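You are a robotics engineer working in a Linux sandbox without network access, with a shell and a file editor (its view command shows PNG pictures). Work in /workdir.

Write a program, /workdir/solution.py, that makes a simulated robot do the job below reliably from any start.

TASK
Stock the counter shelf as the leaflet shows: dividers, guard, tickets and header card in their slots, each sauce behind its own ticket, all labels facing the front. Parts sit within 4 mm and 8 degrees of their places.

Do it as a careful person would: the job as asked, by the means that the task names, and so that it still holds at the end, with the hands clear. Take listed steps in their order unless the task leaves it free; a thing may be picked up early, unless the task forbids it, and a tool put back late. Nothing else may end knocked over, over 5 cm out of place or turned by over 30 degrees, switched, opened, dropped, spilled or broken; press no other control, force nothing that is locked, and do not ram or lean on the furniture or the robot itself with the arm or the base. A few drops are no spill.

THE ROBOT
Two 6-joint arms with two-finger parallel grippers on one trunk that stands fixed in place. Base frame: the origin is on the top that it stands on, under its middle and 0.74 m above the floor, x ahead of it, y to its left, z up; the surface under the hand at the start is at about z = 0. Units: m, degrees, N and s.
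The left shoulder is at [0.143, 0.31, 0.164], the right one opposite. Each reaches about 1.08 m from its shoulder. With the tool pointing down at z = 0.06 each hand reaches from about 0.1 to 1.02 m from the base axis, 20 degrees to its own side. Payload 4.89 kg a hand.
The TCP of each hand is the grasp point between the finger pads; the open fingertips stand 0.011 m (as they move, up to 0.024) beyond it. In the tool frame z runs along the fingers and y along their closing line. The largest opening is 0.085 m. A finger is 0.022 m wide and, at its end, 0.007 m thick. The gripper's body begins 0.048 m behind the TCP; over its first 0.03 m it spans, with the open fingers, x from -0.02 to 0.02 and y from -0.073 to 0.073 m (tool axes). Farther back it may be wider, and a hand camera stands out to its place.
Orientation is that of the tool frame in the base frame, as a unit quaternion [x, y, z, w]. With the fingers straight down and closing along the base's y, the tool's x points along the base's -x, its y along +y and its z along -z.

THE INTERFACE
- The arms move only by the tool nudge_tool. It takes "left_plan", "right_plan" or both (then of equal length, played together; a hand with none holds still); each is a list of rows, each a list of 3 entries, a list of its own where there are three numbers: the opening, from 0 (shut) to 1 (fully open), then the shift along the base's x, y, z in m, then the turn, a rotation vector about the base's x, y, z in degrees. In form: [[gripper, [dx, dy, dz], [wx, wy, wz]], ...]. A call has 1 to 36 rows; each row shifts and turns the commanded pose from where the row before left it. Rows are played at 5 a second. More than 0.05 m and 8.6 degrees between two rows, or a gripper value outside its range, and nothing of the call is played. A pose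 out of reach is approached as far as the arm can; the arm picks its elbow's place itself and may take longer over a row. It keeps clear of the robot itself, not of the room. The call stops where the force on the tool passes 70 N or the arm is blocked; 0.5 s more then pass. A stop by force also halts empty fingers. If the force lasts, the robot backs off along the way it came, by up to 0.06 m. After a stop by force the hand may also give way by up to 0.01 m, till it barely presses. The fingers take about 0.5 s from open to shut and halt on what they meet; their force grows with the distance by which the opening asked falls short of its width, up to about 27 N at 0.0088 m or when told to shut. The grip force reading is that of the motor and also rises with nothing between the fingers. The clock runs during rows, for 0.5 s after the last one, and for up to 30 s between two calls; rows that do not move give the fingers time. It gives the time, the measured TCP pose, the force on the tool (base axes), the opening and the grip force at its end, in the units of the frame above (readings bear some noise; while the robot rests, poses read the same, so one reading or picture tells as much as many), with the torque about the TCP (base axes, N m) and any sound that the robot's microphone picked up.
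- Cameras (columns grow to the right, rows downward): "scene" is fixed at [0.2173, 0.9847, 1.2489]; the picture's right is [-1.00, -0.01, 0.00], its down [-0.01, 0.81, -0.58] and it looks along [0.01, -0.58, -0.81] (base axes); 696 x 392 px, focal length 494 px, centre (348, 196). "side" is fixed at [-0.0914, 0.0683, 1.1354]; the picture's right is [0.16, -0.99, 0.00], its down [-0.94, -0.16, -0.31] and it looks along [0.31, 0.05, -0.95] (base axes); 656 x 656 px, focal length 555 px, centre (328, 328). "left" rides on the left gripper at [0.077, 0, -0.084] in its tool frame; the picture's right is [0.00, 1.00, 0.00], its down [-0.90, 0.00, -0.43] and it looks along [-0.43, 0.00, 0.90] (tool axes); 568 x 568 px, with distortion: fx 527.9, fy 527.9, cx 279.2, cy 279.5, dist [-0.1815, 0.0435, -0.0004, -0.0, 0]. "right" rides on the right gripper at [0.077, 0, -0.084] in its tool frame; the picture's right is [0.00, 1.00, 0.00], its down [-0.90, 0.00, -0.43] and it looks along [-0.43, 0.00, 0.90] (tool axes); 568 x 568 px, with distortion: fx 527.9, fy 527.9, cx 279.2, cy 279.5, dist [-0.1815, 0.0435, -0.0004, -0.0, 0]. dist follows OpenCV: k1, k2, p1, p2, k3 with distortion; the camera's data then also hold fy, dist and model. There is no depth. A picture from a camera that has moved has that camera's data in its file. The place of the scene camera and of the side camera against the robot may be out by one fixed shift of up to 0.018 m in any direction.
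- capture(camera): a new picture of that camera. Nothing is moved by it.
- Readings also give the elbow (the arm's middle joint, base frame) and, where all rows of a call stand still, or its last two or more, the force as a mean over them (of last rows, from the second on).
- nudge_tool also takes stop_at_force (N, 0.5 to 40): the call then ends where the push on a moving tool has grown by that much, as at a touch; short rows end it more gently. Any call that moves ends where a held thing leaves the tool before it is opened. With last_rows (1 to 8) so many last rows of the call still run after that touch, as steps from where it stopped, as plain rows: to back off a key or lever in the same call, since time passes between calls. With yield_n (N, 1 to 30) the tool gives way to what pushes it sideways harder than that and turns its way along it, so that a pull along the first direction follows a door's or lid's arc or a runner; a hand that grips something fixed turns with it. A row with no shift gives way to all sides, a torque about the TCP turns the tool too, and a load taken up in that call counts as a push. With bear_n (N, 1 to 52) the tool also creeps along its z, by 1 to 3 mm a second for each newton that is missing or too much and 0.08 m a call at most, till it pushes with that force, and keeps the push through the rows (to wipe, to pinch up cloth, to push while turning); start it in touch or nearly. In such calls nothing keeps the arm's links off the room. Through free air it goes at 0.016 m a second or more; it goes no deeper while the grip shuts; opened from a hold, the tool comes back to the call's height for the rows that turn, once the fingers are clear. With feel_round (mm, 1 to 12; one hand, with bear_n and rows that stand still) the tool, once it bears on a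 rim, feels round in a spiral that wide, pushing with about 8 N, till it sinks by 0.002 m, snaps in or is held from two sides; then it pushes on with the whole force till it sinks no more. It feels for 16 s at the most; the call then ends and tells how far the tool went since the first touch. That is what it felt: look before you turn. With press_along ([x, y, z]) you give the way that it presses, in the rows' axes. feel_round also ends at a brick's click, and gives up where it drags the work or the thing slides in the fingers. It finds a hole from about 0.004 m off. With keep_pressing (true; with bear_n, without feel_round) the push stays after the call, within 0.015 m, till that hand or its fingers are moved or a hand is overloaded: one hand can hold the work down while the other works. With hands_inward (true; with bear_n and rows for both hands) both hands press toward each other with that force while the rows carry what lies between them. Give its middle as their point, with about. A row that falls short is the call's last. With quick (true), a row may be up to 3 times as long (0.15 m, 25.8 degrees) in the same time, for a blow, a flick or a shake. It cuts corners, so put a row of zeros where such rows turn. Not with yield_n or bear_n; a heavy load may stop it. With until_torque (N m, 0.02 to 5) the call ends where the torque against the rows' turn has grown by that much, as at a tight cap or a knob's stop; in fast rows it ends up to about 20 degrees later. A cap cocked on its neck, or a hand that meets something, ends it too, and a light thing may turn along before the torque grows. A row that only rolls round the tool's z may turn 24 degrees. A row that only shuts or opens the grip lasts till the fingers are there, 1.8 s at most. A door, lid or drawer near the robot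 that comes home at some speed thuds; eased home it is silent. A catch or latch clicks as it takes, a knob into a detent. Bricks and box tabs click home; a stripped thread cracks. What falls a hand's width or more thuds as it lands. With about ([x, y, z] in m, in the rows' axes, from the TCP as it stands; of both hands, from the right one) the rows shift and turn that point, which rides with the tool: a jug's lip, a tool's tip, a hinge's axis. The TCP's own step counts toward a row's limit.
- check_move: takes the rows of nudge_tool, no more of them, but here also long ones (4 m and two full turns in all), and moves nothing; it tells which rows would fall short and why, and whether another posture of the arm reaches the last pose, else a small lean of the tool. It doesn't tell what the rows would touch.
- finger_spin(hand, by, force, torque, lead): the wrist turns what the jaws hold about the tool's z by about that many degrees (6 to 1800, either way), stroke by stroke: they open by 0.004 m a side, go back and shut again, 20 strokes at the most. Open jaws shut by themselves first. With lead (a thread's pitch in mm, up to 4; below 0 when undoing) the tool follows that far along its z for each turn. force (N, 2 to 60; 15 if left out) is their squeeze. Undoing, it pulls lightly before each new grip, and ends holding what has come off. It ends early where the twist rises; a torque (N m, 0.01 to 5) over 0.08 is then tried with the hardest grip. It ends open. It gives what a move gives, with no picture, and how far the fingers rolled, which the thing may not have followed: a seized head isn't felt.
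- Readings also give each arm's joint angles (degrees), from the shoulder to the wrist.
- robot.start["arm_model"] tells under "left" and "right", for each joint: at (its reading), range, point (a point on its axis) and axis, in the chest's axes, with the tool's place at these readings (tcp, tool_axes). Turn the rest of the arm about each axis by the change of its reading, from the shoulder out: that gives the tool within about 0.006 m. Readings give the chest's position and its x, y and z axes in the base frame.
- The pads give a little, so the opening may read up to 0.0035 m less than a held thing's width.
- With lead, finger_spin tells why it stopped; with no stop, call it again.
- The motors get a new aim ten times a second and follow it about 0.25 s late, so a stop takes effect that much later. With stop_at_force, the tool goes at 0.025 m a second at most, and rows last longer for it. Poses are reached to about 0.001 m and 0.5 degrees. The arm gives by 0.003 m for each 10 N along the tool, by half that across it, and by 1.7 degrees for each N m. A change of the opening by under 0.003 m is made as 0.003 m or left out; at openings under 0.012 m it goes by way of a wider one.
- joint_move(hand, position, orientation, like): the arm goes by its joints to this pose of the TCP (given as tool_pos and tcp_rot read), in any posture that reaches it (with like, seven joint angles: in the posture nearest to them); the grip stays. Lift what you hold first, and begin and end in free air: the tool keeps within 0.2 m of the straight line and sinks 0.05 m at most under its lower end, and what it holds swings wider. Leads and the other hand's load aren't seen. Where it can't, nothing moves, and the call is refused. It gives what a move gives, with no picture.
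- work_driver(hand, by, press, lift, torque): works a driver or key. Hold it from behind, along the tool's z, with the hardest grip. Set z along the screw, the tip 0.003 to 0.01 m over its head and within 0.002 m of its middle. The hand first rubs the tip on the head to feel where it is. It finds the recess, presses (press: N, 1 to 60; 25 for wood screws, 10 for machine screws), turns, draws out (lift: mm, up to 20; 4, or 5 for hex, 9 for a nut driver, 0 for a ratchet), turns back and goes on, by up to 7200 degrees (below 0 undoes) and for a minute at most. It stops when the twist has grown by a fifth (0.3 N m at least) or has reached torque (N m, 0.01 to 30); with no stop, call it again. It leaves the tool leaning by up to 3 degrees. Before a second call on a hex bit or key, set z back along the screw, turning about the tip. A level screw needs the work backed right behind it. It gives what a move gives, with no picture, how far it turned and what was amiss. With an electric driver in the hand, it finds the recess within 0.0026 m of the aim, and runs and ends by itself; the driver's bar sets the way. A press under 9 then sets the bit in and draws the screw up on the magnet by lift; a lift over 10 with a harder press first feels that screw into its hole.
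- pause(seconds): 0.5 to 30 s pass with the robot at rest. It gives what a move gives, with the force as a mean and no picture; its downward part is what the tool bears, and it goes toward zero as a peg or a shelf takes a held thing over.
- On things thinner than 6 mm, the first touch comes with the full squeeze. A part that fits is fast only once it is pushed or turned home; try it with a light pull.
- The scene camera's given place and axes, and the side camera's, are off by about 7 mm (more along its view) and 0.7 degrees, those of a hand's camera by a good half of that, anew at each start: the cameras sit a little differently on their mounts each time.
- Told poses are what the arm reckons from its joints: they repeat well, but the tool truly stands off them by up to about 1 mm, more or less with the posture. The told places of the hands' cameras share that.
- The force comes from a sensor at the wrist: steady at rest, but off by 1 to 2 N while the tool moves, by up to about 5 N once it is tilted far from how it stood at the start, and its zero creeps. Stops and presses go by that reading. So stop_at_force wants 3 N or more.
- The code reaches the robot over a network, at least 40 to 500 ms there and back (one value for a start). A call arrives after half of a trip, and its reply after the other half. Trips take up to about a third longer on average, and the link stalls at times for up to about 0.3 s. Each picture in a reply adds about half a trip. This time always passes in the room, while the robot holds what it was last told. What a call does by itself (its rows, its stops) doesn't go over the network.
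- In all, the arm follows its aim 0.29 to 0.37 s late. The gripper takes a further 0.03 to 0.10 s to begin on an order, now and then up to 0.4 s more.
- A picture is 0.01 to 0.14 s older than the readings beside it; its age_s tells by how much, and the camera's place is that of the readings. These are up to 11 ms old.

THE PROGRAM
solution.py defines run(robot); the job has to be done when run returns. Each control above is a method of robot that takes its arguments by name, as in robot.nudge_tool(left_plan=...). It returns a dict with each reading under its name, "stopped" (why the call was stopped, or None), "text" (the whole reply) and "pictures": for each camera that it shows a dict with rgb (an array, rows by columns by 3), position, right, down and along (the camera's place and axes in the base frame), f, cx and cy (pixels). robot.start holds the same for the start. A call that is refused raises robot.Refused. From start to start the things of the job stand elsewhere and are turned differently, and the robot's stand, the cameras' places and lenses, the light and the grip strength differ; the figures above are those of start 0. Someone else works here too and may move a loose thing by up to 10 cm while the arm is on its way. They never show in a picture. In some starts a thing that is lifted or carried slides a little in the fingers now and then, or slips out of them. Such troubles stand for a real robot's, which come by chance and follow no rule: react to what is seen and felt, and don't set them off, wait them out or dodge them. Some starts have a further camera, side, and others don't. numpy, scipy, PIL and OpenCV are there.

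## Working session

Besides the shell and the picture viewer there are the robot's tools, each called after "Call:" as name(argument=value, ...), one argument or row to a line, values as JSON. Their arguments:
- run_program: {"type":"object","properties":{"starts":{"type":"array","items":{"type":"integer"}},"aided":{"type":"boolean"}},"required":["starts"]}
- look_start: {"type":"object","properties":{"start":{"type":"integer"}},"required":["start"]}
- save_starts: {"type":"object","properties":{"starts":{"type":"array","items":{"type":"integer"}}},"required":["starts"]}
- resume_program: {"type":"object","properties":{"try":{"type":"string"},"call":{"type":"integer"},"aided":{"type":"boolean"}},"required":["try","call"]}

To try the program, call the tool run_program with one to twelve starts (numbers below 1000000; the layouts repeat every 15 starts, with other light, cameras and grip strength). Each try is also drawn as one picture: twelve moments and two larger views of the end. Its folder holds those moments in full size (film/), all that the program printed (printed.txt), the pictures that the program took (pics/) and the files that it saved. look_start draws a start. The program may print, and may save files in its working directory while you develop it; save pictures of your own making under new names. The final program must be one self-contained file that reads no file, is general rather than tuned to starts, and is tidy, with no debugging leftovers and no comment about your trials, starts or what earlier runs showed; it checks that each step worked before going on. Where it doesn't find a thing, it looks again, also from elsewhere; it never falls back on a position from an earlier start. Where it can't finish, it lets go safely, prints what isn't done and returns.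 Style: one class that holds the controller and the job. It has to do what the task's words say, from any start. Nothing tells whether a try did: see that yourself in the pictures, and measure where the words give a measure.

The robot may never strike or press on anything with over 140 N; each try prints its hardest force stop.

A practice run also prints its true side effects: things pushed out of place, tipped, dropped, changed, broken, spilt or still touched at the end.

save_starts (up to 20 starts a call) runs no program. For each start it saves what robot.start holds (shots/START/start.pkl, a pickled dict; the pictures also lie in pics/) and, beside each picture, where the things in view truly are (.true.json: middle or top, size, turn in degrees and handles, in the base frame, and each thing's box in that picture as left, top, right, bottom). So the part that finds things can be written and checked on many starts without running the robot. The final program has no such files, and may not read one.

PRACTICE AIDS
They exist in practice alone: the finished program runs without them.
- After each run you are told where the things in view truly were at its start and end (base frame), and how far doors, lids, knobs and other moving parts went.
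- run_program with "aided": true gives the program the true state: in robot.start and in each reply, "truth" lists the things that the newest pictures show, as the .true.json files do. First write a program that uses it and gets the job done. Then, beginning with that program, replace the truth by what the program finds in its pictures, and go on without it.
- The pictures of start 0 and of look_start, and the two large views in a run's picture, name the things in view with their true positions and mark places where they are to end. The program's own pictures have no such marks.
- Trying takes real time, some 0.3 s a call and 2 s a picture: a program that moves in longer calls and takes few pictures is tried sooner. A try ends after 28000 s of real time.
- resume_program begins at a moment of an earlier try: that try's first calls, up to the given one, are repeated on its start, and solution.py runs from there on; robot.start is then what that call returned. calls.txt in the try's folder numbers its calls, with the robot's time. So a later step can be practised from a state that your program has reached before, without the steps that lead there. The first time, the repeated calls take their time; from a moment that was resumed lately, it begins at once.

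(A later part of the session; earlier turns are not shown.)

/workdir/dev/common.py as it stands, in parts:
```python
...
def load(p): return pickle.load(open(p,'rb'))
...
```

Call:
run_program(
  starts=[64,65,66,67,68,69,70,71,72,73,74,75],
)

```text
start 64: the program ran to its end; ended at 1622 s after 657 calls; force stops 0; side effects: none; picture: runs/042_start64/film.png
truly, at the start (base frame, m): shelf divider middle [0.345, -0.156, 0.032], turned -10.0 degrees; shelf divider middle [0.337, -0.203, 0.032], turned -10.0 degrees; shelf divider middle [0.328, -0.251, 0.032], turned -10.0 degrees; front guard middle [0.266, -0.34, 0.022], turned -10.0 degrees; header card middle [0.274, -0.296, 0.046], turned -10.0 degrees; peanut butter price ticket middle [0.152, -0.213, 0.028], turned -100.0 degrees; sesame paste price ticket middle [0.213, -0.224, 0.028], turned -100.0 degrees; oyster sauce price ticket middle [0.227, -0.147, 0.028], turned -100.0 degrees; small sesame paste jar middle [0.27, 0.505, 0.044], turned -36.0 degrees; small peanut butter jar middle [0.274, 0.427, 0.044], turned -121.0 degrees; small hot pot dip jar middle [0.279, 0.35, 0.052], turned -11.0 degrees; small peanut butter jar middle [0.347, 0.51, 0.044], turned -166.0 degrees; small sesame paste jar middle [0.352, 0.432, 0.044], turned -106.0 degrees; small hot pot dip jar middle [0.357, 0.354, 0.052], turned -71.0 degrees; small oyster sauce bottle middle [0.43, 0.437, 0.063], turned -141.0 degrees; small oyster sauce bottle middle [0.435, 0.359, 0.063], turned -46.0 degrees
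truly, at the end (base frame, m): shelf divider middle [0.289, -0.006, 0.074], turned 0.0 degrees; shelf divider middle [0.289, 0.07, 0.074], turned 0.0 degrees; shelf divider middle [0.29, 0.146, 0.074], turned 0.0 degrees; front guard middle [0.22, 0.069, 0.064], turned -90.0 degrees; header card middle [0.361, 0.07, 0.188], turned -90.0 degrees; peanut butter price ticket middle [0.186, 0.184, 0.028], turned -90.0 degrees; sesame paste price ticket middle [0.186, 0.109, 0.028], turned -90.0 degrees; hot pot dip price ticket middle [0.186, 0.032, 0.028], turned -90.0 degrees; oyster sauce price ticket middle [0.186, -0.044, 0.028], turned -90.0 degrees; small sesame paste jar middle [0.317, 0.108, 0.09], turned -88.0 degrees; small peanut butter jar middle [0.318, 0.183, 0.09], turned -90.0 degrees; small hot pot dip jar middle [0.259, 0.033, 0.098], turned -87.0 degrees; small peanut butter jar middle [0.26, 0.183, 0.09], turned -92.0 degrees; small sesame paste jar middle [0.26, 0.107, 0.09], turned -91.0 degrees; small hot pot dip jar middle [0.318, 0.034, 0.098], turned -86.0 degrees; small oyster sauce bottle middle [0.261, -0.043, 0.109], turned -91.0 degrees
Trouble: the header is not where it was.
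The shelf is stocked.

start 65: the program ran to its end; ended at 2099 s after 794 calls; force stops 0; side effects: none; picture: runs/042_start65/film.png
truly, at the start (base frame, m): shelf divider middle [0.338, -0.291, 0.032], turned 20.0 degrees; shelf divider middle [0.354, -0.336, 0.032], turned 20.0 degrees; shelf divider middle [0.371, -0.381, 0.032], turned 20.0 degrees; front guard middle [0.363, -0.49, 0.022], turned 20.0 degrees; header card middle [0.347, -0.447, 0.046], turned 20.0 degrees; peanut butter price ticket middle [0.2, -0.438, 0.028], turned -70.0 degrees; sesame paste price ticket middle [0.258, -0.416, 0.028], turned -70.0 degrees; hot pot dip price ticket middle [0.173, -0.364, 0.028], turned -70.0 degrees; oyster sauce price ticket middle [0.231, -0.343, 0.028], turned -70.0 degrees; small sesame paste jar middle [0.247, 0.365, 0.044], turned -47.0 degrees; small peanut butter jar middle [0.237, 0.287, 0.044], turned -132.0 degrees; small hot pot dip jar middle [0.227, 0.21, 0.052], turned -22.0 degrees; small peanut butter jar middle [0.324, 0.355, 0.044], turned -177.0 degrees; small sesame paste jar middle [0.314, 0.278, 0.044], turned -117.0 degrees; small hot pot dip jar middle [0.305, 0.2, 0.052], turned -82.0 degrees; small oyster sauce bottle middle [0.392, 0.268, 0.063], turned -152.0 degrees
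truly, at the end (base frame, m): shelf divider middle [0.339, -0.106, 0.074], turned 0.0 degrees; shelf divider middle [0.339, -0.03, 0.074], turned 0.0 degrees; shelf divider middle [0.339, 0.046, 0.074], turned 0.0 degrees; front guard middle [0.27, -0.03, 0.064], turned -90.0 degrees; header card middle [0.411, -0.03, 0.188], turned -90.0 degrees; peanut butter price ticket middle [0.237, 0.084, 0.028], turned -90.0 degrees; sesame paste price ticket middle [0.236, 0.007, 0.028], turned -90.0 degrees; hot pot dip price ticket middle [0.237, -0.068, 0.028], turned -90.0 degrees; oyster sauce price ticket middle [0.236, -0.144, 0.028], turned -90.0 degrees; small sesame paste jar middle [0.367, 0.008, 0.09], turned -92.0 degrees; small peanut butter jar middle [0.368, 0.084, 0.09], turned -91.0 degrees; small hot pot dip jar middle [0.366, -0.067, 0.098], turned -91.0 degrees; small peanut butter jar middle [0.309, 0.084, 0.09], turned -90.0 degrees; small sesame paste jar middle [0.309, 0.008, 0.09], turned -90.0 degrees; small hot pot dip jar middle [0.309, -0.068, 0.098], turned -88.0 degrees; small oyster sauce bottle middle [0.367, -0.143, 0.109], turned -91.0 degrees
Trouble: the guard is not where it was.
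Trouble: the sesame has slipped out of the fingers.
The shelf is stocked.

start 66: the program ran to its end; ended at 1849 s after 708 calls; force stops 0; side effects: none; picture: runs/042_start66/film.png
truly, at the start (base frame, m): shelf divider middle [0.328, -0.267, 0.032], turned 4.0 degrees; shelf divider middle [0.332, -0.315, 0.032], turned 4.0 degrees; shelf divider middle [0.336, -0.363, 0.032], turned 4.0 degrees; front guard middle [0.298, -0.465, 0.022], turned 4.0 degrees; header card middle [0.295, -0.42, 0.046], turned 4.0 degrees; peanut butter price ticket middle [0.156, -0.371, 0.028], turned -86.0 degrees; sesame paste price ticket middle [0.217, -0.366, 0.028], turned -86.0 degrees; hot pot dip price ticket middle [0.15, -0.293, 0.028], turned -86.0 degrees; oyster sauce price ticket middle [0.212, -0.288, 0.028], turned -86.0 degrees; small sesame paste jar middle [0.212, 0.39, 0.044], turned -25.0 degrees; small peanut butter jar middle [0.232, 0.315, 0.044], turned -110.0 degrees; small hot pot dip jar middle [0.252, 0.239, 0.052], turned 0.0 degrees; small peanut butter jar middle [0.288, 0.41, 0.044], turned -155.0 degrees; small sesame paste jar middle [0.307, 0.334, 0.044], turned -95.0 degrees; small hot pot dip jar middle [0.327, 0.259, 0.052], turned -60.0 degrees; small oyster sauce bottle middle [0.383, 0.354, 0.063], turned -130.0 degrees
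truly, at the end (base frame, m): shelf divider middle [0.339, -0.106, 0.074], turned 0.0 degrees; shelf divider middle [0.339, -0.03, 0.074], turned 0.0 degrees; shelf divider middle [0.34, 0.046, 0.074], turned 0.0 degrees; front guard middle [0.27, -0.03, 0.064], turned -90.0 degrees; header card middle [0.411, -0.03, 0.188], turned -90.0 degrees; peanut butter price ticket middle [0.236, 0.084, 0.028], turned -90.0 degrees; sesame paste price ticket middle [0.237, 0.007, 0.028], turned -90.0 degrees; hot pot dip price ticket middle [0.237, -0.068, 0.028], turned -90.0 degrees; oyster sauce price ticket middle [0.236, -0.143, 0.028], turned -90.0 degrees; small sesame paste jar middle [0.367, 0.008, 0.09], turned -91.0 degrees; small peanut butter jar middle [0.367, 0.084, 0.09], turned -91.0 degrees; small hot pot dip jar middle [0.309, -0.068, 0.098], turned -91.0 degrees; small peanut butter jar middle [0.309, 0.084, 0.09], turned -93.0 degrees; small sesame paste jar middle [0.309, 0.008, 0.09], turned -92.0 degrees; small hot pot dip jar middle [0.367, -0.069, 0.098], turned -91.0 degrees; small oyster sauce bottle middle [0.367, -0.143, 0.109], turned -91.0 degrees
Trouble: the sesame ticket has slipped out of the fingers.
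The shelf is stocked.

start 67: the program ran to its end; ended at 1669 s after 674 calls; force stops 0; side effects: none; picture: runs/042_start67/film.png
truly, at the start (base frame, m): shelf divider middle [0.416, -0.378, 0.032], turned -14.0 degrees; shelf divider middle [0.404, -0.425, 0.032], turned -14.0 degrees; shelf divider middle [0.392, -0.471, 0.032], turned -14.0 degrees; front guard middle [0.324, -0.556, 0.022], turned -14.0 degrees; header card middle [0.335, -0.512, 0.046], turned -14.0 degrees; peanut butter price ticket middle [0.219, -0.421, 0.028], turned -104.0 degrees; sesame paste price ticket middle [0.279, -0.436, 0.028], turned -104.0 degrees; hot pot dip price ticket middle [0.239, -0.345, 0.028], turned -104.0 degrees; oyster sauce price ticket middle [0.299, -0.36, 0.028], turned -104.0 degrees; small sesame paste jar middle [0.169, 0.293, 0.044], turned -36.0 degrees; small peanut butter jar middle [0.175, 0.215, 0.044], turned -121.0 degrees; small hot pot dip jar middle [0.181, 0.137, 0.052], turned -11.0 degrees; small peanut butter jar middle [0.247, 0.299, 0.044], turned -166.0 degrees; small sesame paste jar middle [0.253, 0.221, 0.044], turned -106.0 degrees; small hot pot dip jar middle [0.259, 0.143, 0.052], turned -71.0 degrees; small oyster sauce bottle middle [0.331, 0.227, 0.063], turned -141.0 degrees
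truly, at the end (base frame, m): shelf divider middle [0.339, -0.206, 0.074], turned 0.0 degrees; shelf divider middle [0.339, -0.13, 0.074], turned 0.0 degrees; shelf divider middle [0.339, -0.054, 0.074], turned 0.0 degrees; front guard middle [0.27, -0.13, 0.064], turned -90.0 degrees; header card middle [0.411, -0.13, 0.188], turned -90.0 degrees; peanut butter price ticket middle [0.237, -0.016, 0.028], turned -90.0 degrees; sesame paste price ticket middle [0.237, -0.092, 0.028], turned -90.0 degrees; hot pot dip price ticket middle [0.236, -0.168, 0.028], turned -90.0 degrees; oyster sauce price ticket middle [0.236, -0.245, 0.028], turned -90.0 degrees; small sesame paste jar middle [0.367, -0.092, 0.09], turned -90.0 degrees; small peanut butter jar middle [0.368, -0.017, 0.09], turned -89.0 degrees; small hot pot dip jar middle [0.368, -0.169, 0.098], turned -91.0 degrees; small peanut butter jar middle [0.31, -0.016, 0.09], turned -90.0 degrees; small sesame paste jar middle [0.31, -0.093, 0.09], turned -93.0 degrees; small hot pot dip jar middle [0.31, -0.169, 0.098], turned -90.0 degrees; small oyster sauce bottle middle [0.367, -0.245, 0.109], turned -89.0 degrees
The shelf is stocked.

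start 68: the program ran to its end; ended at 1873 s after 742 calls; force stops 0; side effects: none; picture: runs/042_start68/film.png
truly, at the start (base frame, m): shelf divider middle [0.378, -0.294, 0.032], turned -3.0 degrees; shelf divider middle [0.375, -0.342, 0.032], turned -3.0 degrees; shelf divider middle [0.372, -0.389, 0.032], turned -3.0 degrees; front guard middle [0.321, -0.486, 0.022], turned -3.0 degrees; header card middle [0.324, -0.441, 0.046], turned -3.0 degrees; peanut butter price ticket middle [0.193, -0.373, 0.028], turned -93.0 degrees; sesame paste price ticket middle [0.254, -0.376, 0.028], turned -93.0 degrees; hot pot dip price ticket middle [0.197, -0.295, 0.028], turned -93.0 degrees; oyster sauce price ticket middle [0.259, -0.298, 0.028], turned -93.0 degrees; small sesame paste jar middle [0.218, 0.408, 0.044], turned -37.0 degrees; small peanut butter jar middle [0.222, 0.331, 0.044], turned -122.0 degrees; small hot pot dip jar middle [0.226, 0.253, 0.052], turned -12.0 degrees; small peanut butter jar middle [0.296, 0.412, 0.044], turned -167.0 degrees; small sesame paste jar middle [0.3, 0.334, 0.044], turned -107.0 degrees; small hot pot dip jar middle [0.304, 0.256, 0.052], turned -72.0 degrees; small oyster sauce bottle middle [0.378, 0.338, 0.063], turned -142.0 degrees
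truly, at the end (base frame, m): shelf divider middle [0.339, -0.106, 0.074], turned 0.0 degrees; shelf divider middle [0.339, -0.03, 0.074], turned 0.0 degrees; shelf divider middle [0.339, 0.046, 0.074], turned 0.0 degrees; front guard middle [0.27, -0.03, 0.064], turned -90.0 degrees; header card middle [0.411, -0.029, 0.188], turned -90.0 degrees; peanut butter price ticket middle [0.236, 0.084, 0.028], turned -90.0 degrees; sesame paste price ticket middle [0.237, 0.008, 0.028], turned -90.0 degrees; hot pot dip price ticket middle [0.237, -0.068, 0.028], turned -90.0 degrees; oyster sauce price ticket middle [0.237, -0.145, 0.028], turned -90.0 degrees; small sesame paste jar middle [0.367, 0.007, 0.09], turned -92.0 degrees; small peanut butter jar middle [0.368, 0.084, 0.09], turned -91.0 degrees; small hot pot dip jar middle [0.367, -0.068, 0.098], turned -90.0 degrees; small peanut butter jar middle [0.31, 0.084, 0.09], turned -93.0 degrees; small sesame paste jar middle [0.309, 0.007, 0.09], turned -91.0 degrees; small hot pot dip jar middle [0.31, -0.069, 0.098], turned -91.0 degrees; small oyster sauce bottle middle [0.367, -0.144, 0.109], turned -90.0 degrees
The shelf is stocked.

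start 69: the program ran to its end; ended at 1704 s after 718 calls; force stops 0; side effects: none; picture: runs/042_start69/film.png
truly, at the start (base frame, m): shelf divider middle [0.362, -0.294, 0.032], turned -3.0 degrees; shelf divider middle [0.36, -0.342, 0.032], turned -3.0 degrees; shelf divider middle [0.357, -0.39, 0.032], turned -3.0 degrees; front guard middle [0.306, -0.486, 0.022], turned -3.0 degrees; header card middle [0.309, -0.442, 0.046], turned -3.0 degrees; peanut butter price ticket middle [0.177, -0.374, 0.028], turned -93.0 degrees; sesame paste price ticket middle [0.239, -0.377, 0.028], turned -93.0 degrees; hot pot dip price ticket middle [0.182, -0.296, 0.028], turned -93.0 degrees; oyster sauce price ticket middle [0.244, -0.3, 0.028], turned -93.0 degrees; small sesame paste jar middle [0.223, 0.37, 0.044], turned -33.0 degrees; small peanut butter jar middle [0.233, 0.292, 0.044], turned -118.0 degrees; small hot pot dip jar middle [0.243, 0.215, 0.052], turned -8.0 degrees; small peanut butter jar middle [0.301, 0.379, 0.044], turned -163.0 degrees; small sesame paste jar middle [0.311, 0.302, 0.044], turned -103.0 degrees; small hot pot dip jar middle [0.32, 0.225, 0.052], turned -68.0 degrees; small oyster sauce bottle middle [0.388, 0.312, 0.063], turned -138.0 degrees
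truly, at the end (base frame, m): shelf divider middle [0.339, -0.106, 0.074], turned 0.0 degrees; shelf divider middle [0.339, -0.03, 0.074], turned 0.0 degrees; shelf divider middle [0.339, 0.046, 0.074], turned 0.0 degrees; front guard middle [0.27, -0.03, 0.064], turned -90.0 degrees; header card middle [0.411, -0.031, 0.188], turned -90.0 degrees; peanut butter price ticket middle [0.236, 0.084, 0.028], turned -90.0 degrees; sesame paste price ticket middle [0.236, 0.008, 0.028], turned -90.0 degrees; hot pot dip price ticket middle [0.237, -0.068, 0.028], turned -90.0 degrees; oyster sauce price ticket middle [0.236, -0.145, 0.028], turned -90.0 degrees; small sesame paste jar middle [0.31, 0.008, 0.09], turned -91.0 degrees; small peanut butter jar middle [0.368, 0.084, 0.09], turned -90.0 degrees; small hot pot dip jar middle [0.31, -0.068, 0.098], turned -90.0 degrees; small peanut butter jar middle [0.31, 0.083, 0.09], turned -93.0 degrees; small sesame paste jar middle [0.366, 0.008, 0.09], turned -90.0 degrees; small hot pot dip jar middle [0.367, -0.07, 0.098], turned -92.0 degrees; small oyster sauce bottle middle [0.367, -0.144, 0.109], turned -90.0 degrees
The shelf is stocked.

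start 70: the program ran to its end; ended at 1950 s after 793 calls; force stops 0; side effects: none; picture: runs/042_start70/film.png
truly, at the start (base frame, m): shelf divider middle [0.393, -0.374, 0.032], turned -13.0 degrees; shelf divider middle [0.382, -0.42, 0.032], turned -13.0 degrees; shelf divider middle [0.372, -0.467, 0.032], turned -13.0 degrees; front guard middle [0.306, -0.554, 0.022], turned -13.0 degrees; header card middle [0.316, -0.51, 0.046], turned -13.0 degrees; peanut butter price ticket middle [0.197, -0.422, 0.028], turned -103.0 degrees; sesame paste price ticket middle [0.258, -0.436, 0.028], turned -103.0 degrees; hot pot dip price ticket middle [0.214, -0.346, 0.028], turned -103.0 degrees; oyster sauce price ticket middle [0.275, -0.36, 0.028], turned -103.0 degrees; small sesame paste jar middle [0.145, 0.254, 0.044], turned -37.0 degrees; small peanut butter jar middle [0.148, 0.176, 0.044], turned -122.0 degrees; small hot pot dip jar middle [0.152, 0.098, 0.052], turned -12.0 degrees; small peanut butter jar middle [0.222, 0.258, 0.044], turned -167.0 degrees; small sesame paste jar middle [0.226, 0.18, 0.044], turned -107.0 degrees; small hot pot dip jar middle [0.23, 0.102, 0.052], turned -72.0 degrees; small oyster sauce bottle middle [0.304, 0.183, 0.063], turned -142.0 degrees
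truly, at the end (base frame, m): shelf divider middle [0.339, -0.206, 0.074], turned 0.0 degrees; shelf divider middle [0.339, -0.13, 0.074], turned 0.0 degrees; shelf divider middle [0.339, -0.054, 0.074], turned 0.0 degrees; front guard middle [0.27, -0.13, 0.064], turned -90.0 degrees; header card middle [0.411, -0.13, 0.188], turned -90.0 degrees; peanut butter price ticket middle [0.236, -0.017, 0.028], turned -90.0 degrees; sesame paste price ticket middle [0.236, -0.093, 0.028], turned -90.0 degrees; hot pot dip price ticket middle [0.237, -0.167, 0.028], turned -90.0 degrees; oyster sauce price ticket middle [0.236, -0.243, 0.028], turned -90.0 degrees; small sesame paste jar middle [0.309, -0.092, 0.09], turned -91.0 degrees; small peanut butter jar middle [0.368, -0.016, 0.09], turned -93.0 degrees; small hot pot dip jar middle [0.366, -0.168, 0.098], turned -91.0 degrees; small peanut butter jar middle [0.309, -0.016, 0.09], turned -90.0 degrees; small sesame paste jar middle [0.367, -0.092, 0.09], turned -91.0 degrees; small hot pot dip jar middle [0.31, -0.169, 0.098], turned -91.0 degrees; small oyster sauce bottle middle [0.31, -0.245, 0.109], turned -91.0 degrees
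Trouble: the hot pot ticket has slipped out of the fingers.
Trouble: the hot pot ticket has slipped out of the fingers.
The shelf is stocked.

start 71: the program ran to its end; ended at 1587 s after 713 calls; force stops 0; side effects: none; picture: runs/042_start71/film.png
truly, at the start (base frame, m): shelf divider middle [0.396, -0.216, 0.032], turned 0.0 degrees; shelf divider middle [0.395, -0.264, 0.032], turned 0.0 degrees; shelf divider middle [0.395, -0.312, 0.032], turned 0.0 degrees; front guard middle [0.349, -0.411, 0.022], turned 0.0 degrees; header card middle [0.349, -0.366, 0.046], turned 0.0 degrees; peanut butter price ticket middle [0.215, -0.305, 0.028], turned -90.0 degrees; sesame paste price ticket middle [0.277, -0.306, 0.028], turned -90.0 degrees; hot pot dip price ticket middle [0.215, -0.227, 0.028], turned -90.0 degrees; oyster sauce price ticket middle [0.277, -0.228, 0.028], turned -90.0 degrees; small sesame paste jar middle [0.244, 0.413, 0.044], turned -35.0 degrees; small peanut butter jar middle [0.251, 0.335, 0.044], turned -120.0 degrees; small hot pot dip jar middle [0.258, 0.257, 0.052], turned -10.0 degrees; small peanut butter jar middle [0.322, 0.42, 0.044], turned -165.0 degrees; small sesame paste jar middle [0.329, 0.342, 0.044], turned -105.0 degrees; small hot pot dip jar middle [0.336, 0.264, 0.052], turned -70.0 degrees; small oyster sauce bottle middle [0.407, 0.349, 0.063], turned -140.0 degrees
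truly, at the end (base frame, m): shelf divider middle [0.339, -0.056, 0.074], turned 0.0 degrees; shelf divider middle [0.339, 0.02, 0.074], turned 0.0 degrees; shelf divider middle [0.339, 0.096, 0.074], turned 0.0 degrees; front guard middle [0.27, 0.02, 0.064], turned -90.0 degrees; header card middle [0.411, 0.02, 0.188], turned -90.0 degrees; peanut butter price ticket middle [0.236, 0.134, 0.028], turned -90.0 degrees; sesame paste price ticket middle [0.236, 0.058, 0.028], turned -90.0 degrees; hot pot dip price ticket middle [0.237, -0.018, 0.028], turned -90.0 degrees; oyster sauce price ticket middle [0.237, -0.094, 0.028], turned -90.0 degrees; small sesame paste jar middle [0.367, 0.058, 0.09], turned -91.0 degrees; small peanut butter jar middle [0.368, 0.134, 0.09], turned -89.0 degrees; small hot pot dip jar middle [0.367, -0.018, 0.098], turned -90.0 degrees; small peanut butter jar middle [0.309, 0.134, 0.09], turned -92.0 degrees; small sesame paste jar middle [0.31, 0.057, 0.09], turned -90.0 degrees; small hot pot dip jar middle [0.31, -0.017, 0.098], turned -90.0 degrees; small oyster sauce bottle middle [0.367, -0.096, 0.109], turned -90.0 degrees
Trouble: the guard has slipped out of the fingers.
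Trouble: the oyster ticket has slipped out of the fingers.
The shelf is stocked.

start 72: the program ran to its end; ended at 1690 s after 688 calls; force stops 0; side effects: none; picture: runs/042_start72/film.png
truly, at the start (base frame, m): shelf divider middle [0.416, -0.318, 0.032], turned -15.0 degrees; shelf divider middle [0.404, -0.365, 0.032], turned -15.0 degrees; shelf divider middle [0.392, -0.411, 0.032], turned -15.0 degrees; front guard middle [0.323, -0.495, 0.022], turned -15.0 degrees; header card middle [0.335, -0.452, 0.046], turned -15.0 degrees; peanut butter price ticket middle [0.219, -0.36, 0.028], turned -105.0 degrees; sesame paste price ticket middle [0.279, -0.375, 0.028], turned -105.0 degrees; hot pot dip price ticket middle [0.239, -0.284, 0.028], turned -105.0 degrees; oyster sauce price ticket middle [0.299, -0.3, 0.028], turned -105.0 degrees; small sesame paste jar middle [0.277, 0.428, 0.044], turned -61.0 degrees; small peanut butter jar middle [0.25, 0.355, 0.044], turned -146.0 degrees; small hot pot dip jar middle [0.222, 0.282, 0.052], turned -36.0 degrees; small peanut butter jar middle [0.35, 0.401, 0.044], turned 169.0 degrees; small sesame paste jar middle [0.323, 0.328, 0.044], turned -131.0 degrees; small hot pot dip jar middle [0.295, 0.255, 0.052], turned -96.0 degrees; small oyster sauce bottle middle [0.396, 0.3, 0.063], turned -166.0 degrees
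truly, at the end (base frame, m): shelf divider middle [0.339, -0.106, 0.074], turned 0.0 degrees; shelf divider middle [0.339, -0.03, 0.074], turned 0.0 degrees; shelf divider middle [0.339, 0.046, 0.074], turned 0.0 degrees; front guard middle [0.27, -0.03, 0.064], turned -90.0 degrees; header card middle [0.411, -0.03, 0.188], turned -90.0 degrees; peanut butter price ticket middle [0.236, 0.084, 0.028], turned -90.0 degrees; sesame paste price ticket middle [0.236, 0.009, 0.028], turned -90.0 degrees; hot pot dip price ticket middle [0.236, -0.067, 0.028], turned -90.0 degrees; oyster sauce price ticket middle [0.237, -0.143, 0.028], turned -90.0 degrees; small sesame paste jar middle [0.31, 0.007, 0.09], turned -91.0 degrees; small peanut butter jar middle [0.369, 0.084, 0.09], turned -92.0 degrees; small hot pot dip jar middle [0.367, -0.068, 0.098], turned -91.0 degrees; small peanut butter jar middle [0.31, 0.084, 0.09], turned -90.0 degrees; small sesame paste jar middle [0.368, 0.009, 0.09], turned -89.0 degrees; small hot pot dip jar middle [0.31, -0.069, 0.098], turned -90.0 degrees; small oyster sauce bottle middle [0.367, -0.143, 0.109], turned -89.0 degrees
The shelf is stocked.

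start 73: the program ran to its end; ended at 1668 s after 708 calls; force stops 0; side effects: none; picture: runs/042_start73/film.png
truly, at the start (base frame, m): shelf divider middle [0.353, -0.349, 0.032], turned 4.0 degrees; shelf divider middle [0.356, -0.397, 0.032], turned 4.0 degrees; shelf divider middle [0.359, -0.445, 0.032], turned 4.0 degrees; front guard middle [0.321, -0.547, 0.022], turned 4.0 degrees; header card middle [0.318, -0.502, 0.046], turned 4.0 degrees; peanut butter price ticket middle [0.179, -0.451, 0.028], turned -86.0 degrees; sesame paste price ticket middle [0.241, -0.447, 0.028], turned -86.0 degrees; hot pot dip price ticket middle [0.174, -0.373, 0.028], turned -86.0 degrees; oyster sauce price ticket middle [0.236, -0.369, 0.028], turned -86.0 degrees; small sesame paste jar middle [0.157, 0.237, 0.044], turned -27.0 degrees; small peanut butter jar middle [0.174, 0.161, 0.044], turned -112.0 degrees; small hot pot dip jar middle [0.192, 0.085, 0.052], turned -2.0 degrees; small peanut butter jar middle [0.233, 0.255, 0.044], turned -157.0 degrees; small sesame paste jar middle [0.25, 0.179, 0.044], turned -97.0 degrees; small hot pot dip jar middle [0.268, 0.103, 0.052], turned -62.0 degrees; small oyster sauce bottle middle [0.326, 0.197, 0.063], turned -132.0 degrees
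truly, at the end (base frame, m): shelf divider middle [0.339, -0.206, 0.074], turned 0.0 degrees; shelf divider middle [0.339, -0.13, 0.074], turned 0.0 degrees; shelf divider middle [0.339, -0.054, 0.074], turned 0.0 degrees; front guard middle [0.27, -0.129, 0.064], turned -90.0 degrees; header card middle [0.411, -0.131, 0.188], turned -90.0 degrees; peanut butter price ticket middle [0.236, -0.017, 0.028], turned -90.0 degrees; sesame paste price ticket middle [0.236, -0.092, 0.028], turned -90.0 degrees; hot pot dip price ticket middle [0.236, -0.168, 0.028], turned -90.0 degrees; oyster sauce price ticket middle [0.237, -0.244, 0.028], turned -90.0 degrees; small sesame paste jar middle [0.367, -0.092, 0.09], turned -90.0 degrees; small peanut butter jar middle [0.367, -0.016, 0.09], turned -93.0 degrees; small hot pot dip jar middle [0.369, -0.168, 0.098], turned -90.0 degrees; small peanut butter jar middle [0.311, -0.017, 0.09], turned -89.0 degrees; small sesame paste jar middle [0.31, -0.093, 0.09], turned -92.0 degrees; small hot pot dip jar middle [0.31, -0.17, 0.098], turned -89.0 degrees; small oyster sauce bottle middle [0.368, -0.244, 0.109], turned -90.0 degrees
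Trouble: the hot pot ticket has slipped out of the fingers.
The shelf is stocked.

start 74: the program ran to its end; ended at 1475 s after 643 calls; force stops 0; side effects: none; picture: runs/042_start74/film.png
truly, at the start (base frame, m): shelf divider middle [0.341, -0.194, 0.032], turned 25.0 degrees; shelf divider middle [0.361, -0.237, 0.032], turned 25.0 degrees; shelf divider middle [0.382, -0.28, 0.032], turned 25.0 degrees; front guard middle [0.383, -0.389, 0.022], turned 25.0 degrees; header card middle [0.364, -0.348, 0.046], turned 25.0 degrees; peanut butter price ticket middle [0.216, -0.352, 0.028], turned -65.0 degrees; sesame paste price ticket middle [0.272, -0.325, 0.028], turned -65.0 degrees; hot pot dip price ticket middle [0.183, -0.281, 0.028], turned -65.0 degrees; oyster sauce price ticket middle [0.239, -0.255, 0.028], turned -65.0 degrees; small sesame paste jar middle [0.402, 0.477, 0.044], turned -65.0 degrees; small peanut butter jar middle [0.369, 0.406, 0.044], turned -150.0 degrees; small hot pot dip jar middle [0.336, 0.335, 0.052], turned -40.0 degrees; small peanut butter jar middle [0.472, 0.444, 0.044], turned 165.0 degrees; small sesame paste jar middle [0.44, 0.373, 0.044], turned -135.0 degrees; small hot pot dip jar middle [0.407, 0.303, 0.052], turned -100.0 degrees; small oyster sauce bottle middle [0.511, 0.341, 0.063], turned -170.0 degrees
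truly, at the end (base frame, m): shelf divider middle [0.339, -0.006, 0.074], turned 0.0 degrees; shelf divider middle [0.339, 0.07, 0.074], turned 0.0 degrees; shelf divider middle [0.339, 0.146, 0.074], turned 0.0 degrees; front guard middle [0.27, 0.07, 0.064], turned -90.0 degrees; header card middle [0.411, 0.07, 0.188], turned -90.0 degrees; peanut butter price ticket middle [0.236, 0.184, 0.028], turned -90.0 degrees; sesame paste price ticket middle [0.237, 0.108, 0.028], turned -90.0 degrees; hot pot dip price ticket middle [0.236, 0.032, 0.028], turned -90.0 degrees; oyster sauce price ticket middle [0.236, -0.043, 0.028], turned -90.0 degrees; small sesame paste jar middle [0.31, 0.107, 0.09], turned -91.0 degrees; small peanut butter jar middle [0.367, 0.183, 0.09], turned -90.0 degrees; small hot pot dip jar middle [0.368, 0.032, 0.098], turned -90.0 degrees; small peanut butter jar middle [0.31, 0.184, 0.09], turned -89.0 degrees; small sesame paste jar middle [0.368, 0.109, 0.09], turned -88.0 degrees; small hot pot dip jar middle [0.31, 0.032, 0.098], turned -90.0 degrees; small oyster sauce bottle middle [0.366, -0.043, 0.109], turned -90.0 degrees
The shelf is stocked.

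start 75: the program ran to its end; ended at 2511 s after 891 calls; force stops 0; side effects: none; picture: runs/042_start75/film.png
truly, at the start (base frame, m): shelf divider middle [0.254, -0.102, 0.032], turned 8.0 degrees; shelf divider middle [0.261, -0.15, 0.032], turned 8.0 degrees; shelf divider middle [0.267, -0.198, 0.032], turned 8.0 degrees; front guard middle [0.236, -0.302, 0.022], turned 8.0 degrees; header card middle [0.23, -0.257, 0.046], turned 8.0 degrees; peanut butter price ticket middle [0.088, -0.216, 0.028], turned -82.0 degrees; sesame paste price ticket middle [0.149, -0.208, 0.028], turned -82.0 degrees; oyster sauce price ticket middle [0.139, -0.13, 0.028], turned -82.0 degrees; small sesame paste jar middle [0.28, 0.579, 0.044], turned -68.0 degrees; small peanut butter jar middle [0.243, 0.51, 0.044], turned -153.0 degrees; small hot pot dip jar middle [0.207, 0.441, 0.052], turned -43.0 degrees; small peanut butter jar middle [0.349, 0.543, 0.044], turned 162.0 degrees; small sesame paste jar middle [0.312, 0.474, 0.044], turned -138.0 degrees; small hot pot dip jar middle [0.276, 0.405, 0.052], turned -103.0 degrees; small oyster sauce bottle middle [0.382, 0.437, 0.063], turned -173.0 degrees; small oyster sauce bottle middle [0.345, 0.368, 0.063], turned -78.0 degrees
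truly, at the end (base frame, m): shelf divider middle [0.289, 0.044, 0.074], turned 0.0 degrees; shelf divider middle [0.289, 0.12, 0.074], turned 0.0 degrees; shelf divider middle [0.289, 0.196, 0.074], turned 0.0 degrees; front guard middle [0.22, 0.12, 0.064], turned -90.0 degrees; header card middle [0.361, 0.12, 0.188], turned -90.0 degrees; peanut butter price ticket middle [0.187, 0.234, 0.028], turned -90.0 degrees; sesame paste price ticket middle [0.186, 0.157, 0.028], turned -90.0 degrees; hot pot dip price ticket middle [0.186, 0.083, 0.028], turned -90.0 degrees; oyster sauce price ticket middle [0.186, 0.006, 0.028], turned -90.0 degrees; small sesame paste jar middle [0.259, 0.157, 0.09], turned -92.0 degrees; small peanut butter jar middle [0.261, 0.235, 0.09], turned -92.0 degrees; small hot pot dip jar middle [0.259, 0.082, 0.098], turned -90.0 degrees; small peanut butter jar middle [0.317, 0.234, 0.09], turned -88.0 degrees; small sesame paste jar middle [0.318, 0.157, 0.09], turned -90.0 degrees; small hot pot dip jar middle [0.319, 0.082, 0.098], turned -91.0 degrees; small oyster sauce bottle middle [0.317, 0.007, 0.109], turned -89.0 degrees
Trouble: the header has slipped out of the fingers.
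Trouble: the header has slipped out of the fingers.
Trouble: the hot pot has slipped out of the fingers.
The shelf is stocked.
```

```bash
cd /workdir; ls runs/042_start64 runs/042_start64/film; ls runs/042_start64/pics | tail -6; ls runs/042_start64/pics | wc -l
```

```text
runs/042_start64:
calls.txt
film
film.png
pics
printed.txt
solution.py

runs/042_start64/film:
00_0s.png
01_41s.png
02_109s.png
03_169s.png
04_256s.png
05_359s.png
06_563s.png
07_787s.png
08_980s.png
09_1153s.png
10_1423s.png
11_1622s.png
708_left.json
708_left.png
711_left.json
711_left.png
714_left.json
714_left.png
234
```

View /workdir/runs/042_start75/film.png

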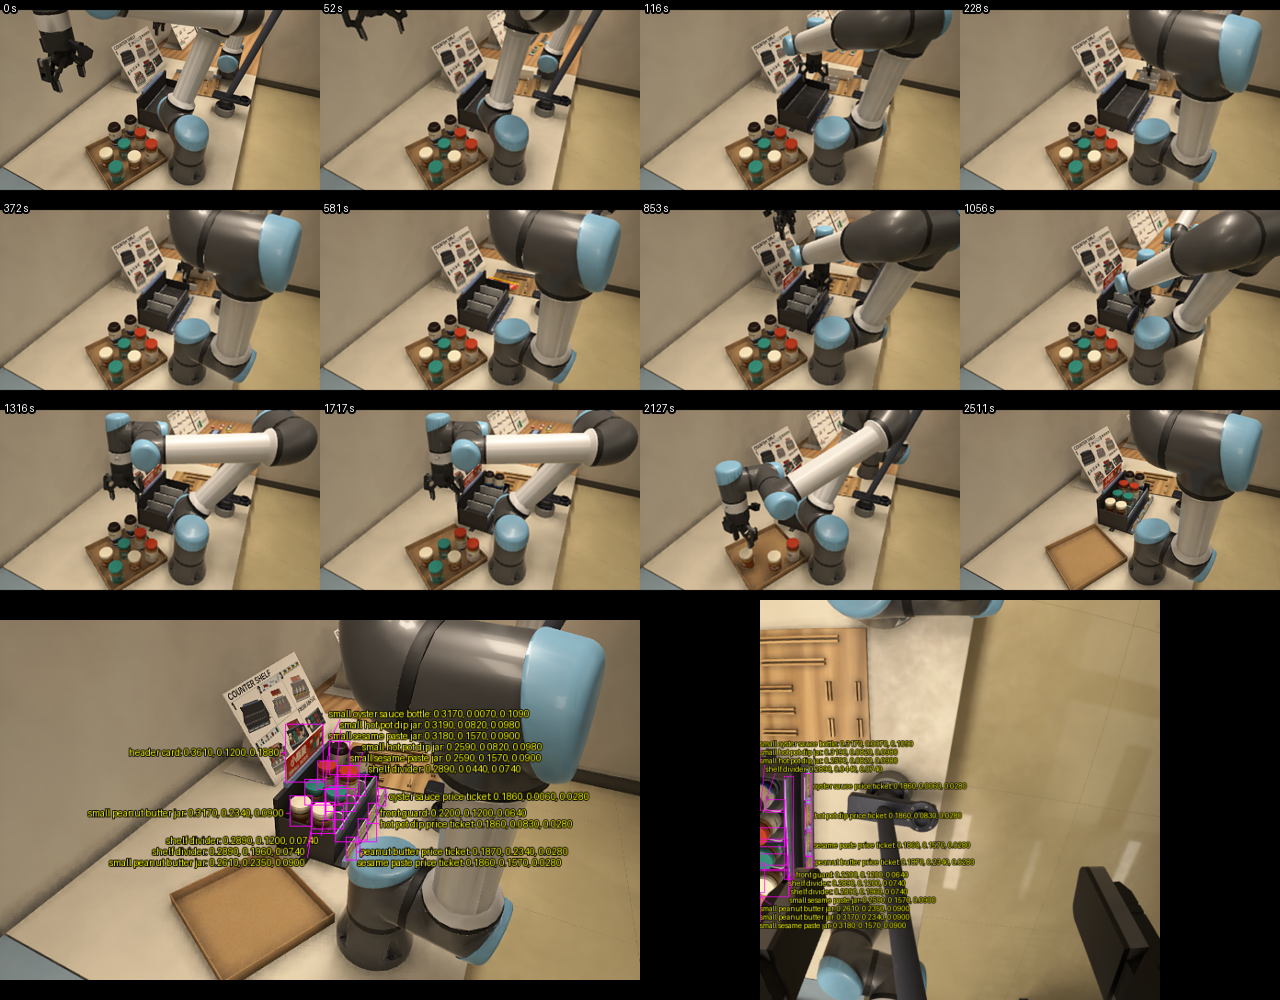

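```bash
cd /workdir; python3 - <<'E'
import cv2,glob,numpy as np,os
T=[]
for s in range(64,76):
    f=sorted(glob.glob(f'runs/042_start{s}/pics/*.png'),key=lambda p:int(os.path.basename(p).split('_')[0]))[-2]
    im=cv2.imread(f)[60:500,34:534];cv2.putText(im,str(s),(5,25),0,0.9,(0,255,255),2);T.append(cv2.resize(im,(450,396),interpolation=cv2.INTER_AREA))
cv2.imwrite('/tmp/m.png',np.vstack([np.hstack(T[i:i+4]) for i in (0,4,8)]))
E
```

```text
(no output)
```

View /tmp/m.png

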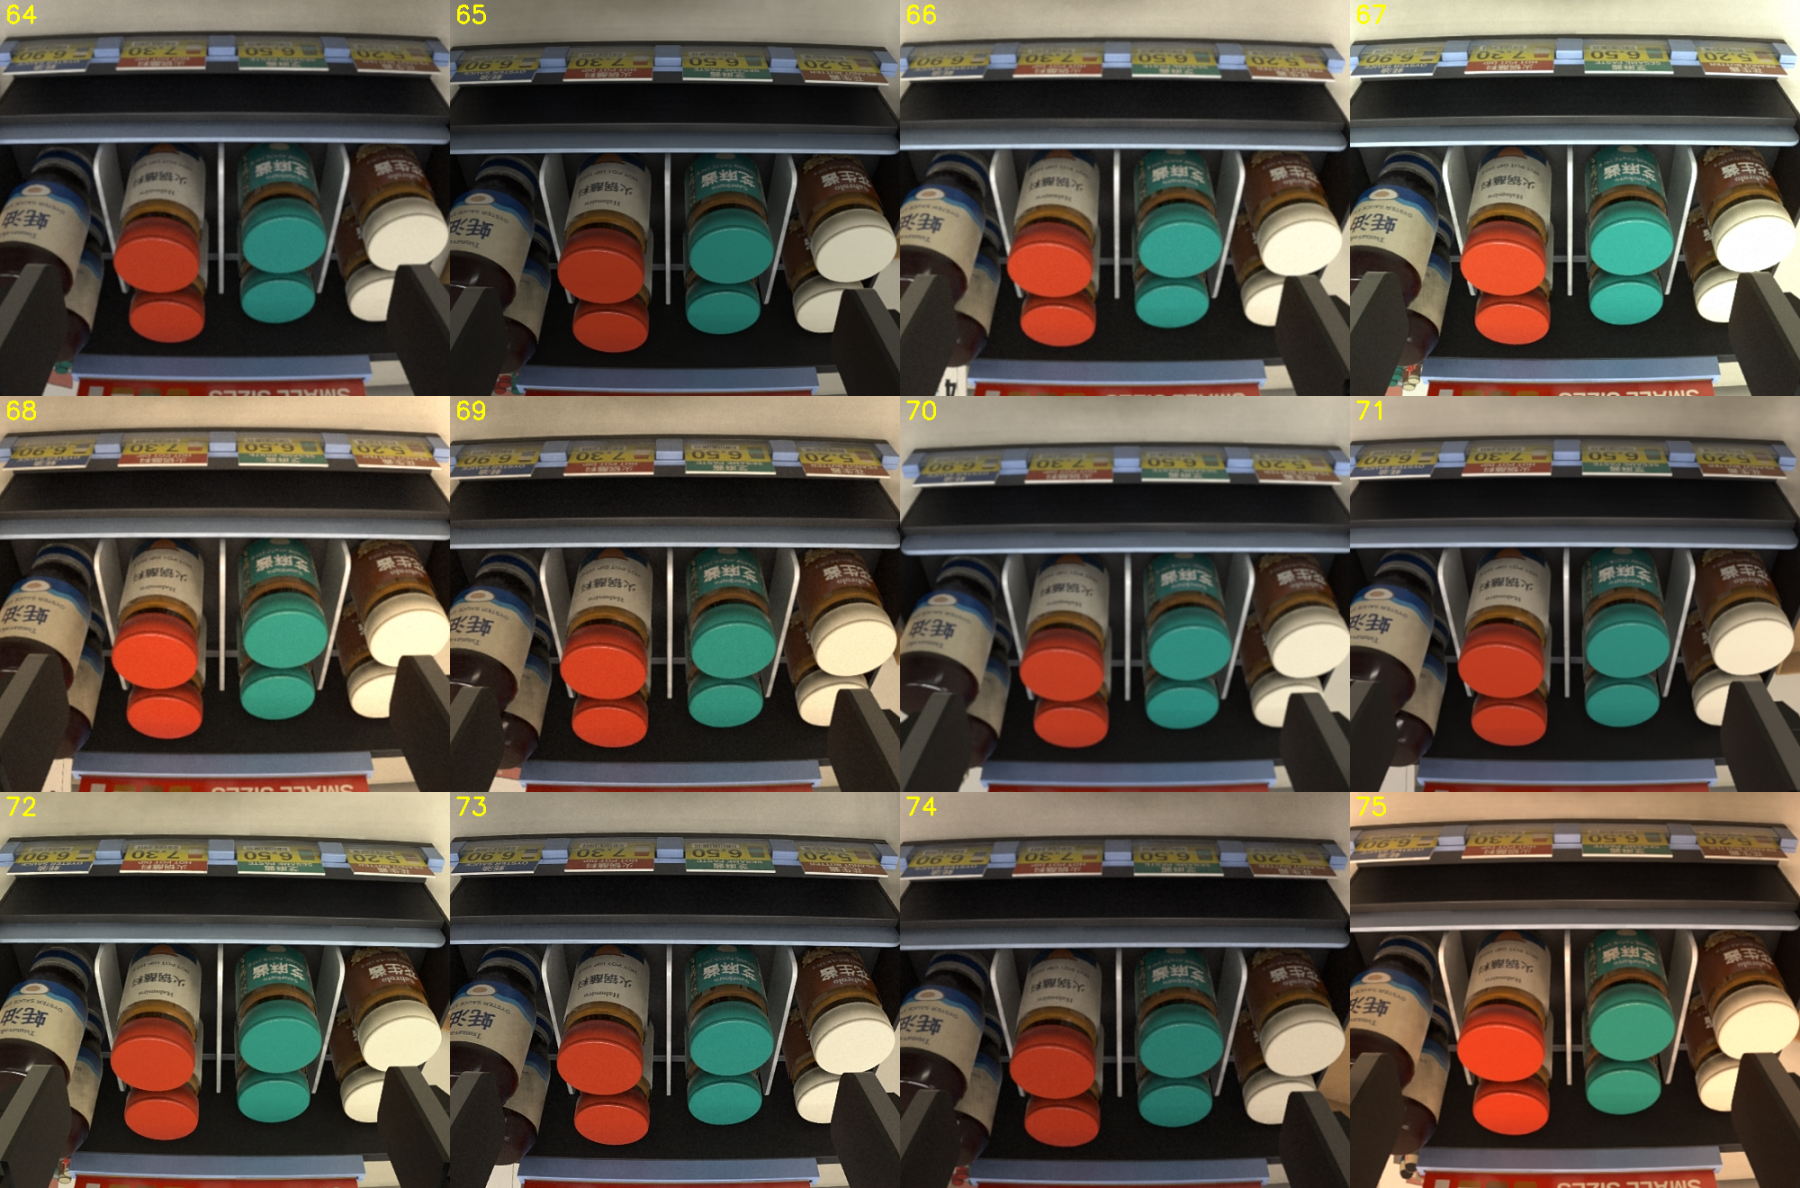

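```bash
cd /workdir; head -3 runs/042_start64/calls.txt | cut -c1-200; python3 - <<'E'
import glob,os,json
for s in (64,65):
    F=sorted(glob.glob(f'runs/042_start{s}/pics/*.json'),key=lambda p:int(os.path.basename(p).split('_')[0]))
    print(s,' '.join(f"{os.path.basename(f)[:-5].replace('_left','l').replace('_right','r')}:{[round(100*x) for x in json.load(open(f))['position']]}".replace(' ','') for f in F[24:66]))
E
```

```text
1 0.2 s check_move
2 3.0 s nudge_tool
3 3.3 s check_move
64 092r:[33,-37,25] 095r:[13,-21,33] 098r:[13,-21,33] 102r:[26,-39,33] 106r:[44,-27,33] 113r:[25,-23,20] 125r:[20,15,22] 126l:[28,40,28] 137l:[28,40,28] 146r:[26,-19,20] 157r:[20,7,22] 158l:[28,32,28] 169l:[28,32,28] 178r:[42,-17,20] 189r:[36,0,22] 190l:[28,25,28] 201l:[28,25,28] 210r:[20,-28,22] 217r:[31,-9,33] 221r:[13,-21,33] 224r:[26,-39,33] 227r:[44,-27,33] 236l:[20,-28,22] 247l:[36,15,34] 248r:[7,7,41] 261r:[7,7,41] 270l:[21,-33,20] 280l:[22,13,25] 281r:[-4,7,47] 295r:[-4,7,47] 302l:[17,-13,21] 312l:[19,26,19] 313r:[3,3,22] 327r:[3,3,22] 339r:[23,-14,21] 349r:[19,19,19] 350l:[-3,11,22] 364l:[-3,11,22] 373r:[15,-21,21] 382r:[18,-4,19] 383l:[-2,9,22] 397l:[-2,9,22]
65 094r:[39,-46,25] 098r:[48,-33,33] 103r:[23,-43,35] 109r:[38,-53,33] 114r:[48,-34,33] 120r:[44,-35,20] 133r:[41,5,22] 134l:[33,30,28] 146l:[33,30,28] 156r:[28,-36,20] 167r:[25,-3,22] 168l:[33,23,28] 179l:[33,23,28] 187r:[27,-31,20] 199r:[26,-10,22] 200l:[33,15,28] 211l:[33,15,28] 220r:[42,-42,22] 231r:[41,-10,34] 232l:[13,-3,41] 242l:[13,-3,41] 251r:[45,-45,20] 260r:[28,-25,33] 263r:[23,-43,35] 266r:[38,-54,33] 270r:[47,-34,33] 277r:[31,-49,20] 289r:[27,3,25] 290l:[2,-3,47] 304l:[2,-3,47] 313r:[29,-50,20] 325r:[24,-8,18] 326l:[3,7,22] 340l:[3,7,22] 353l:[20,-27,21] 363l:[24,-7,19] 364r:[2,-14,22] 378r:[2,-14,22] 389r:[27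,-41,18] 399r:[29,-23,33] 403r:[20,-43,33] 406r:[40,-52,33]
```

```bash
cd /workdir; python3 - <<'E'
import cv2,numpy as np
L=[(64,'102_right'),(64,'210_right'),(64,'224_right'),(65,'109_right'),(65,'251_right'),(65,'266_right')]
T=[]
for s,n in L:
    im=cv2.imread(f'runs/042_start{s}/pics/{n}.png');cv2.putText(im,f'{s} {n}',(5,25),0,0.8,(0,255,255),2);T.append(cv2.resize(im,(480,480),interpolation=cv2.INTER_AREA))
cv2.imwrite('/tmp/m.png',np.vstack([np.hstack(T[:3]),np.hstack(T[3:])]))
E
```

```text
(no output)
```

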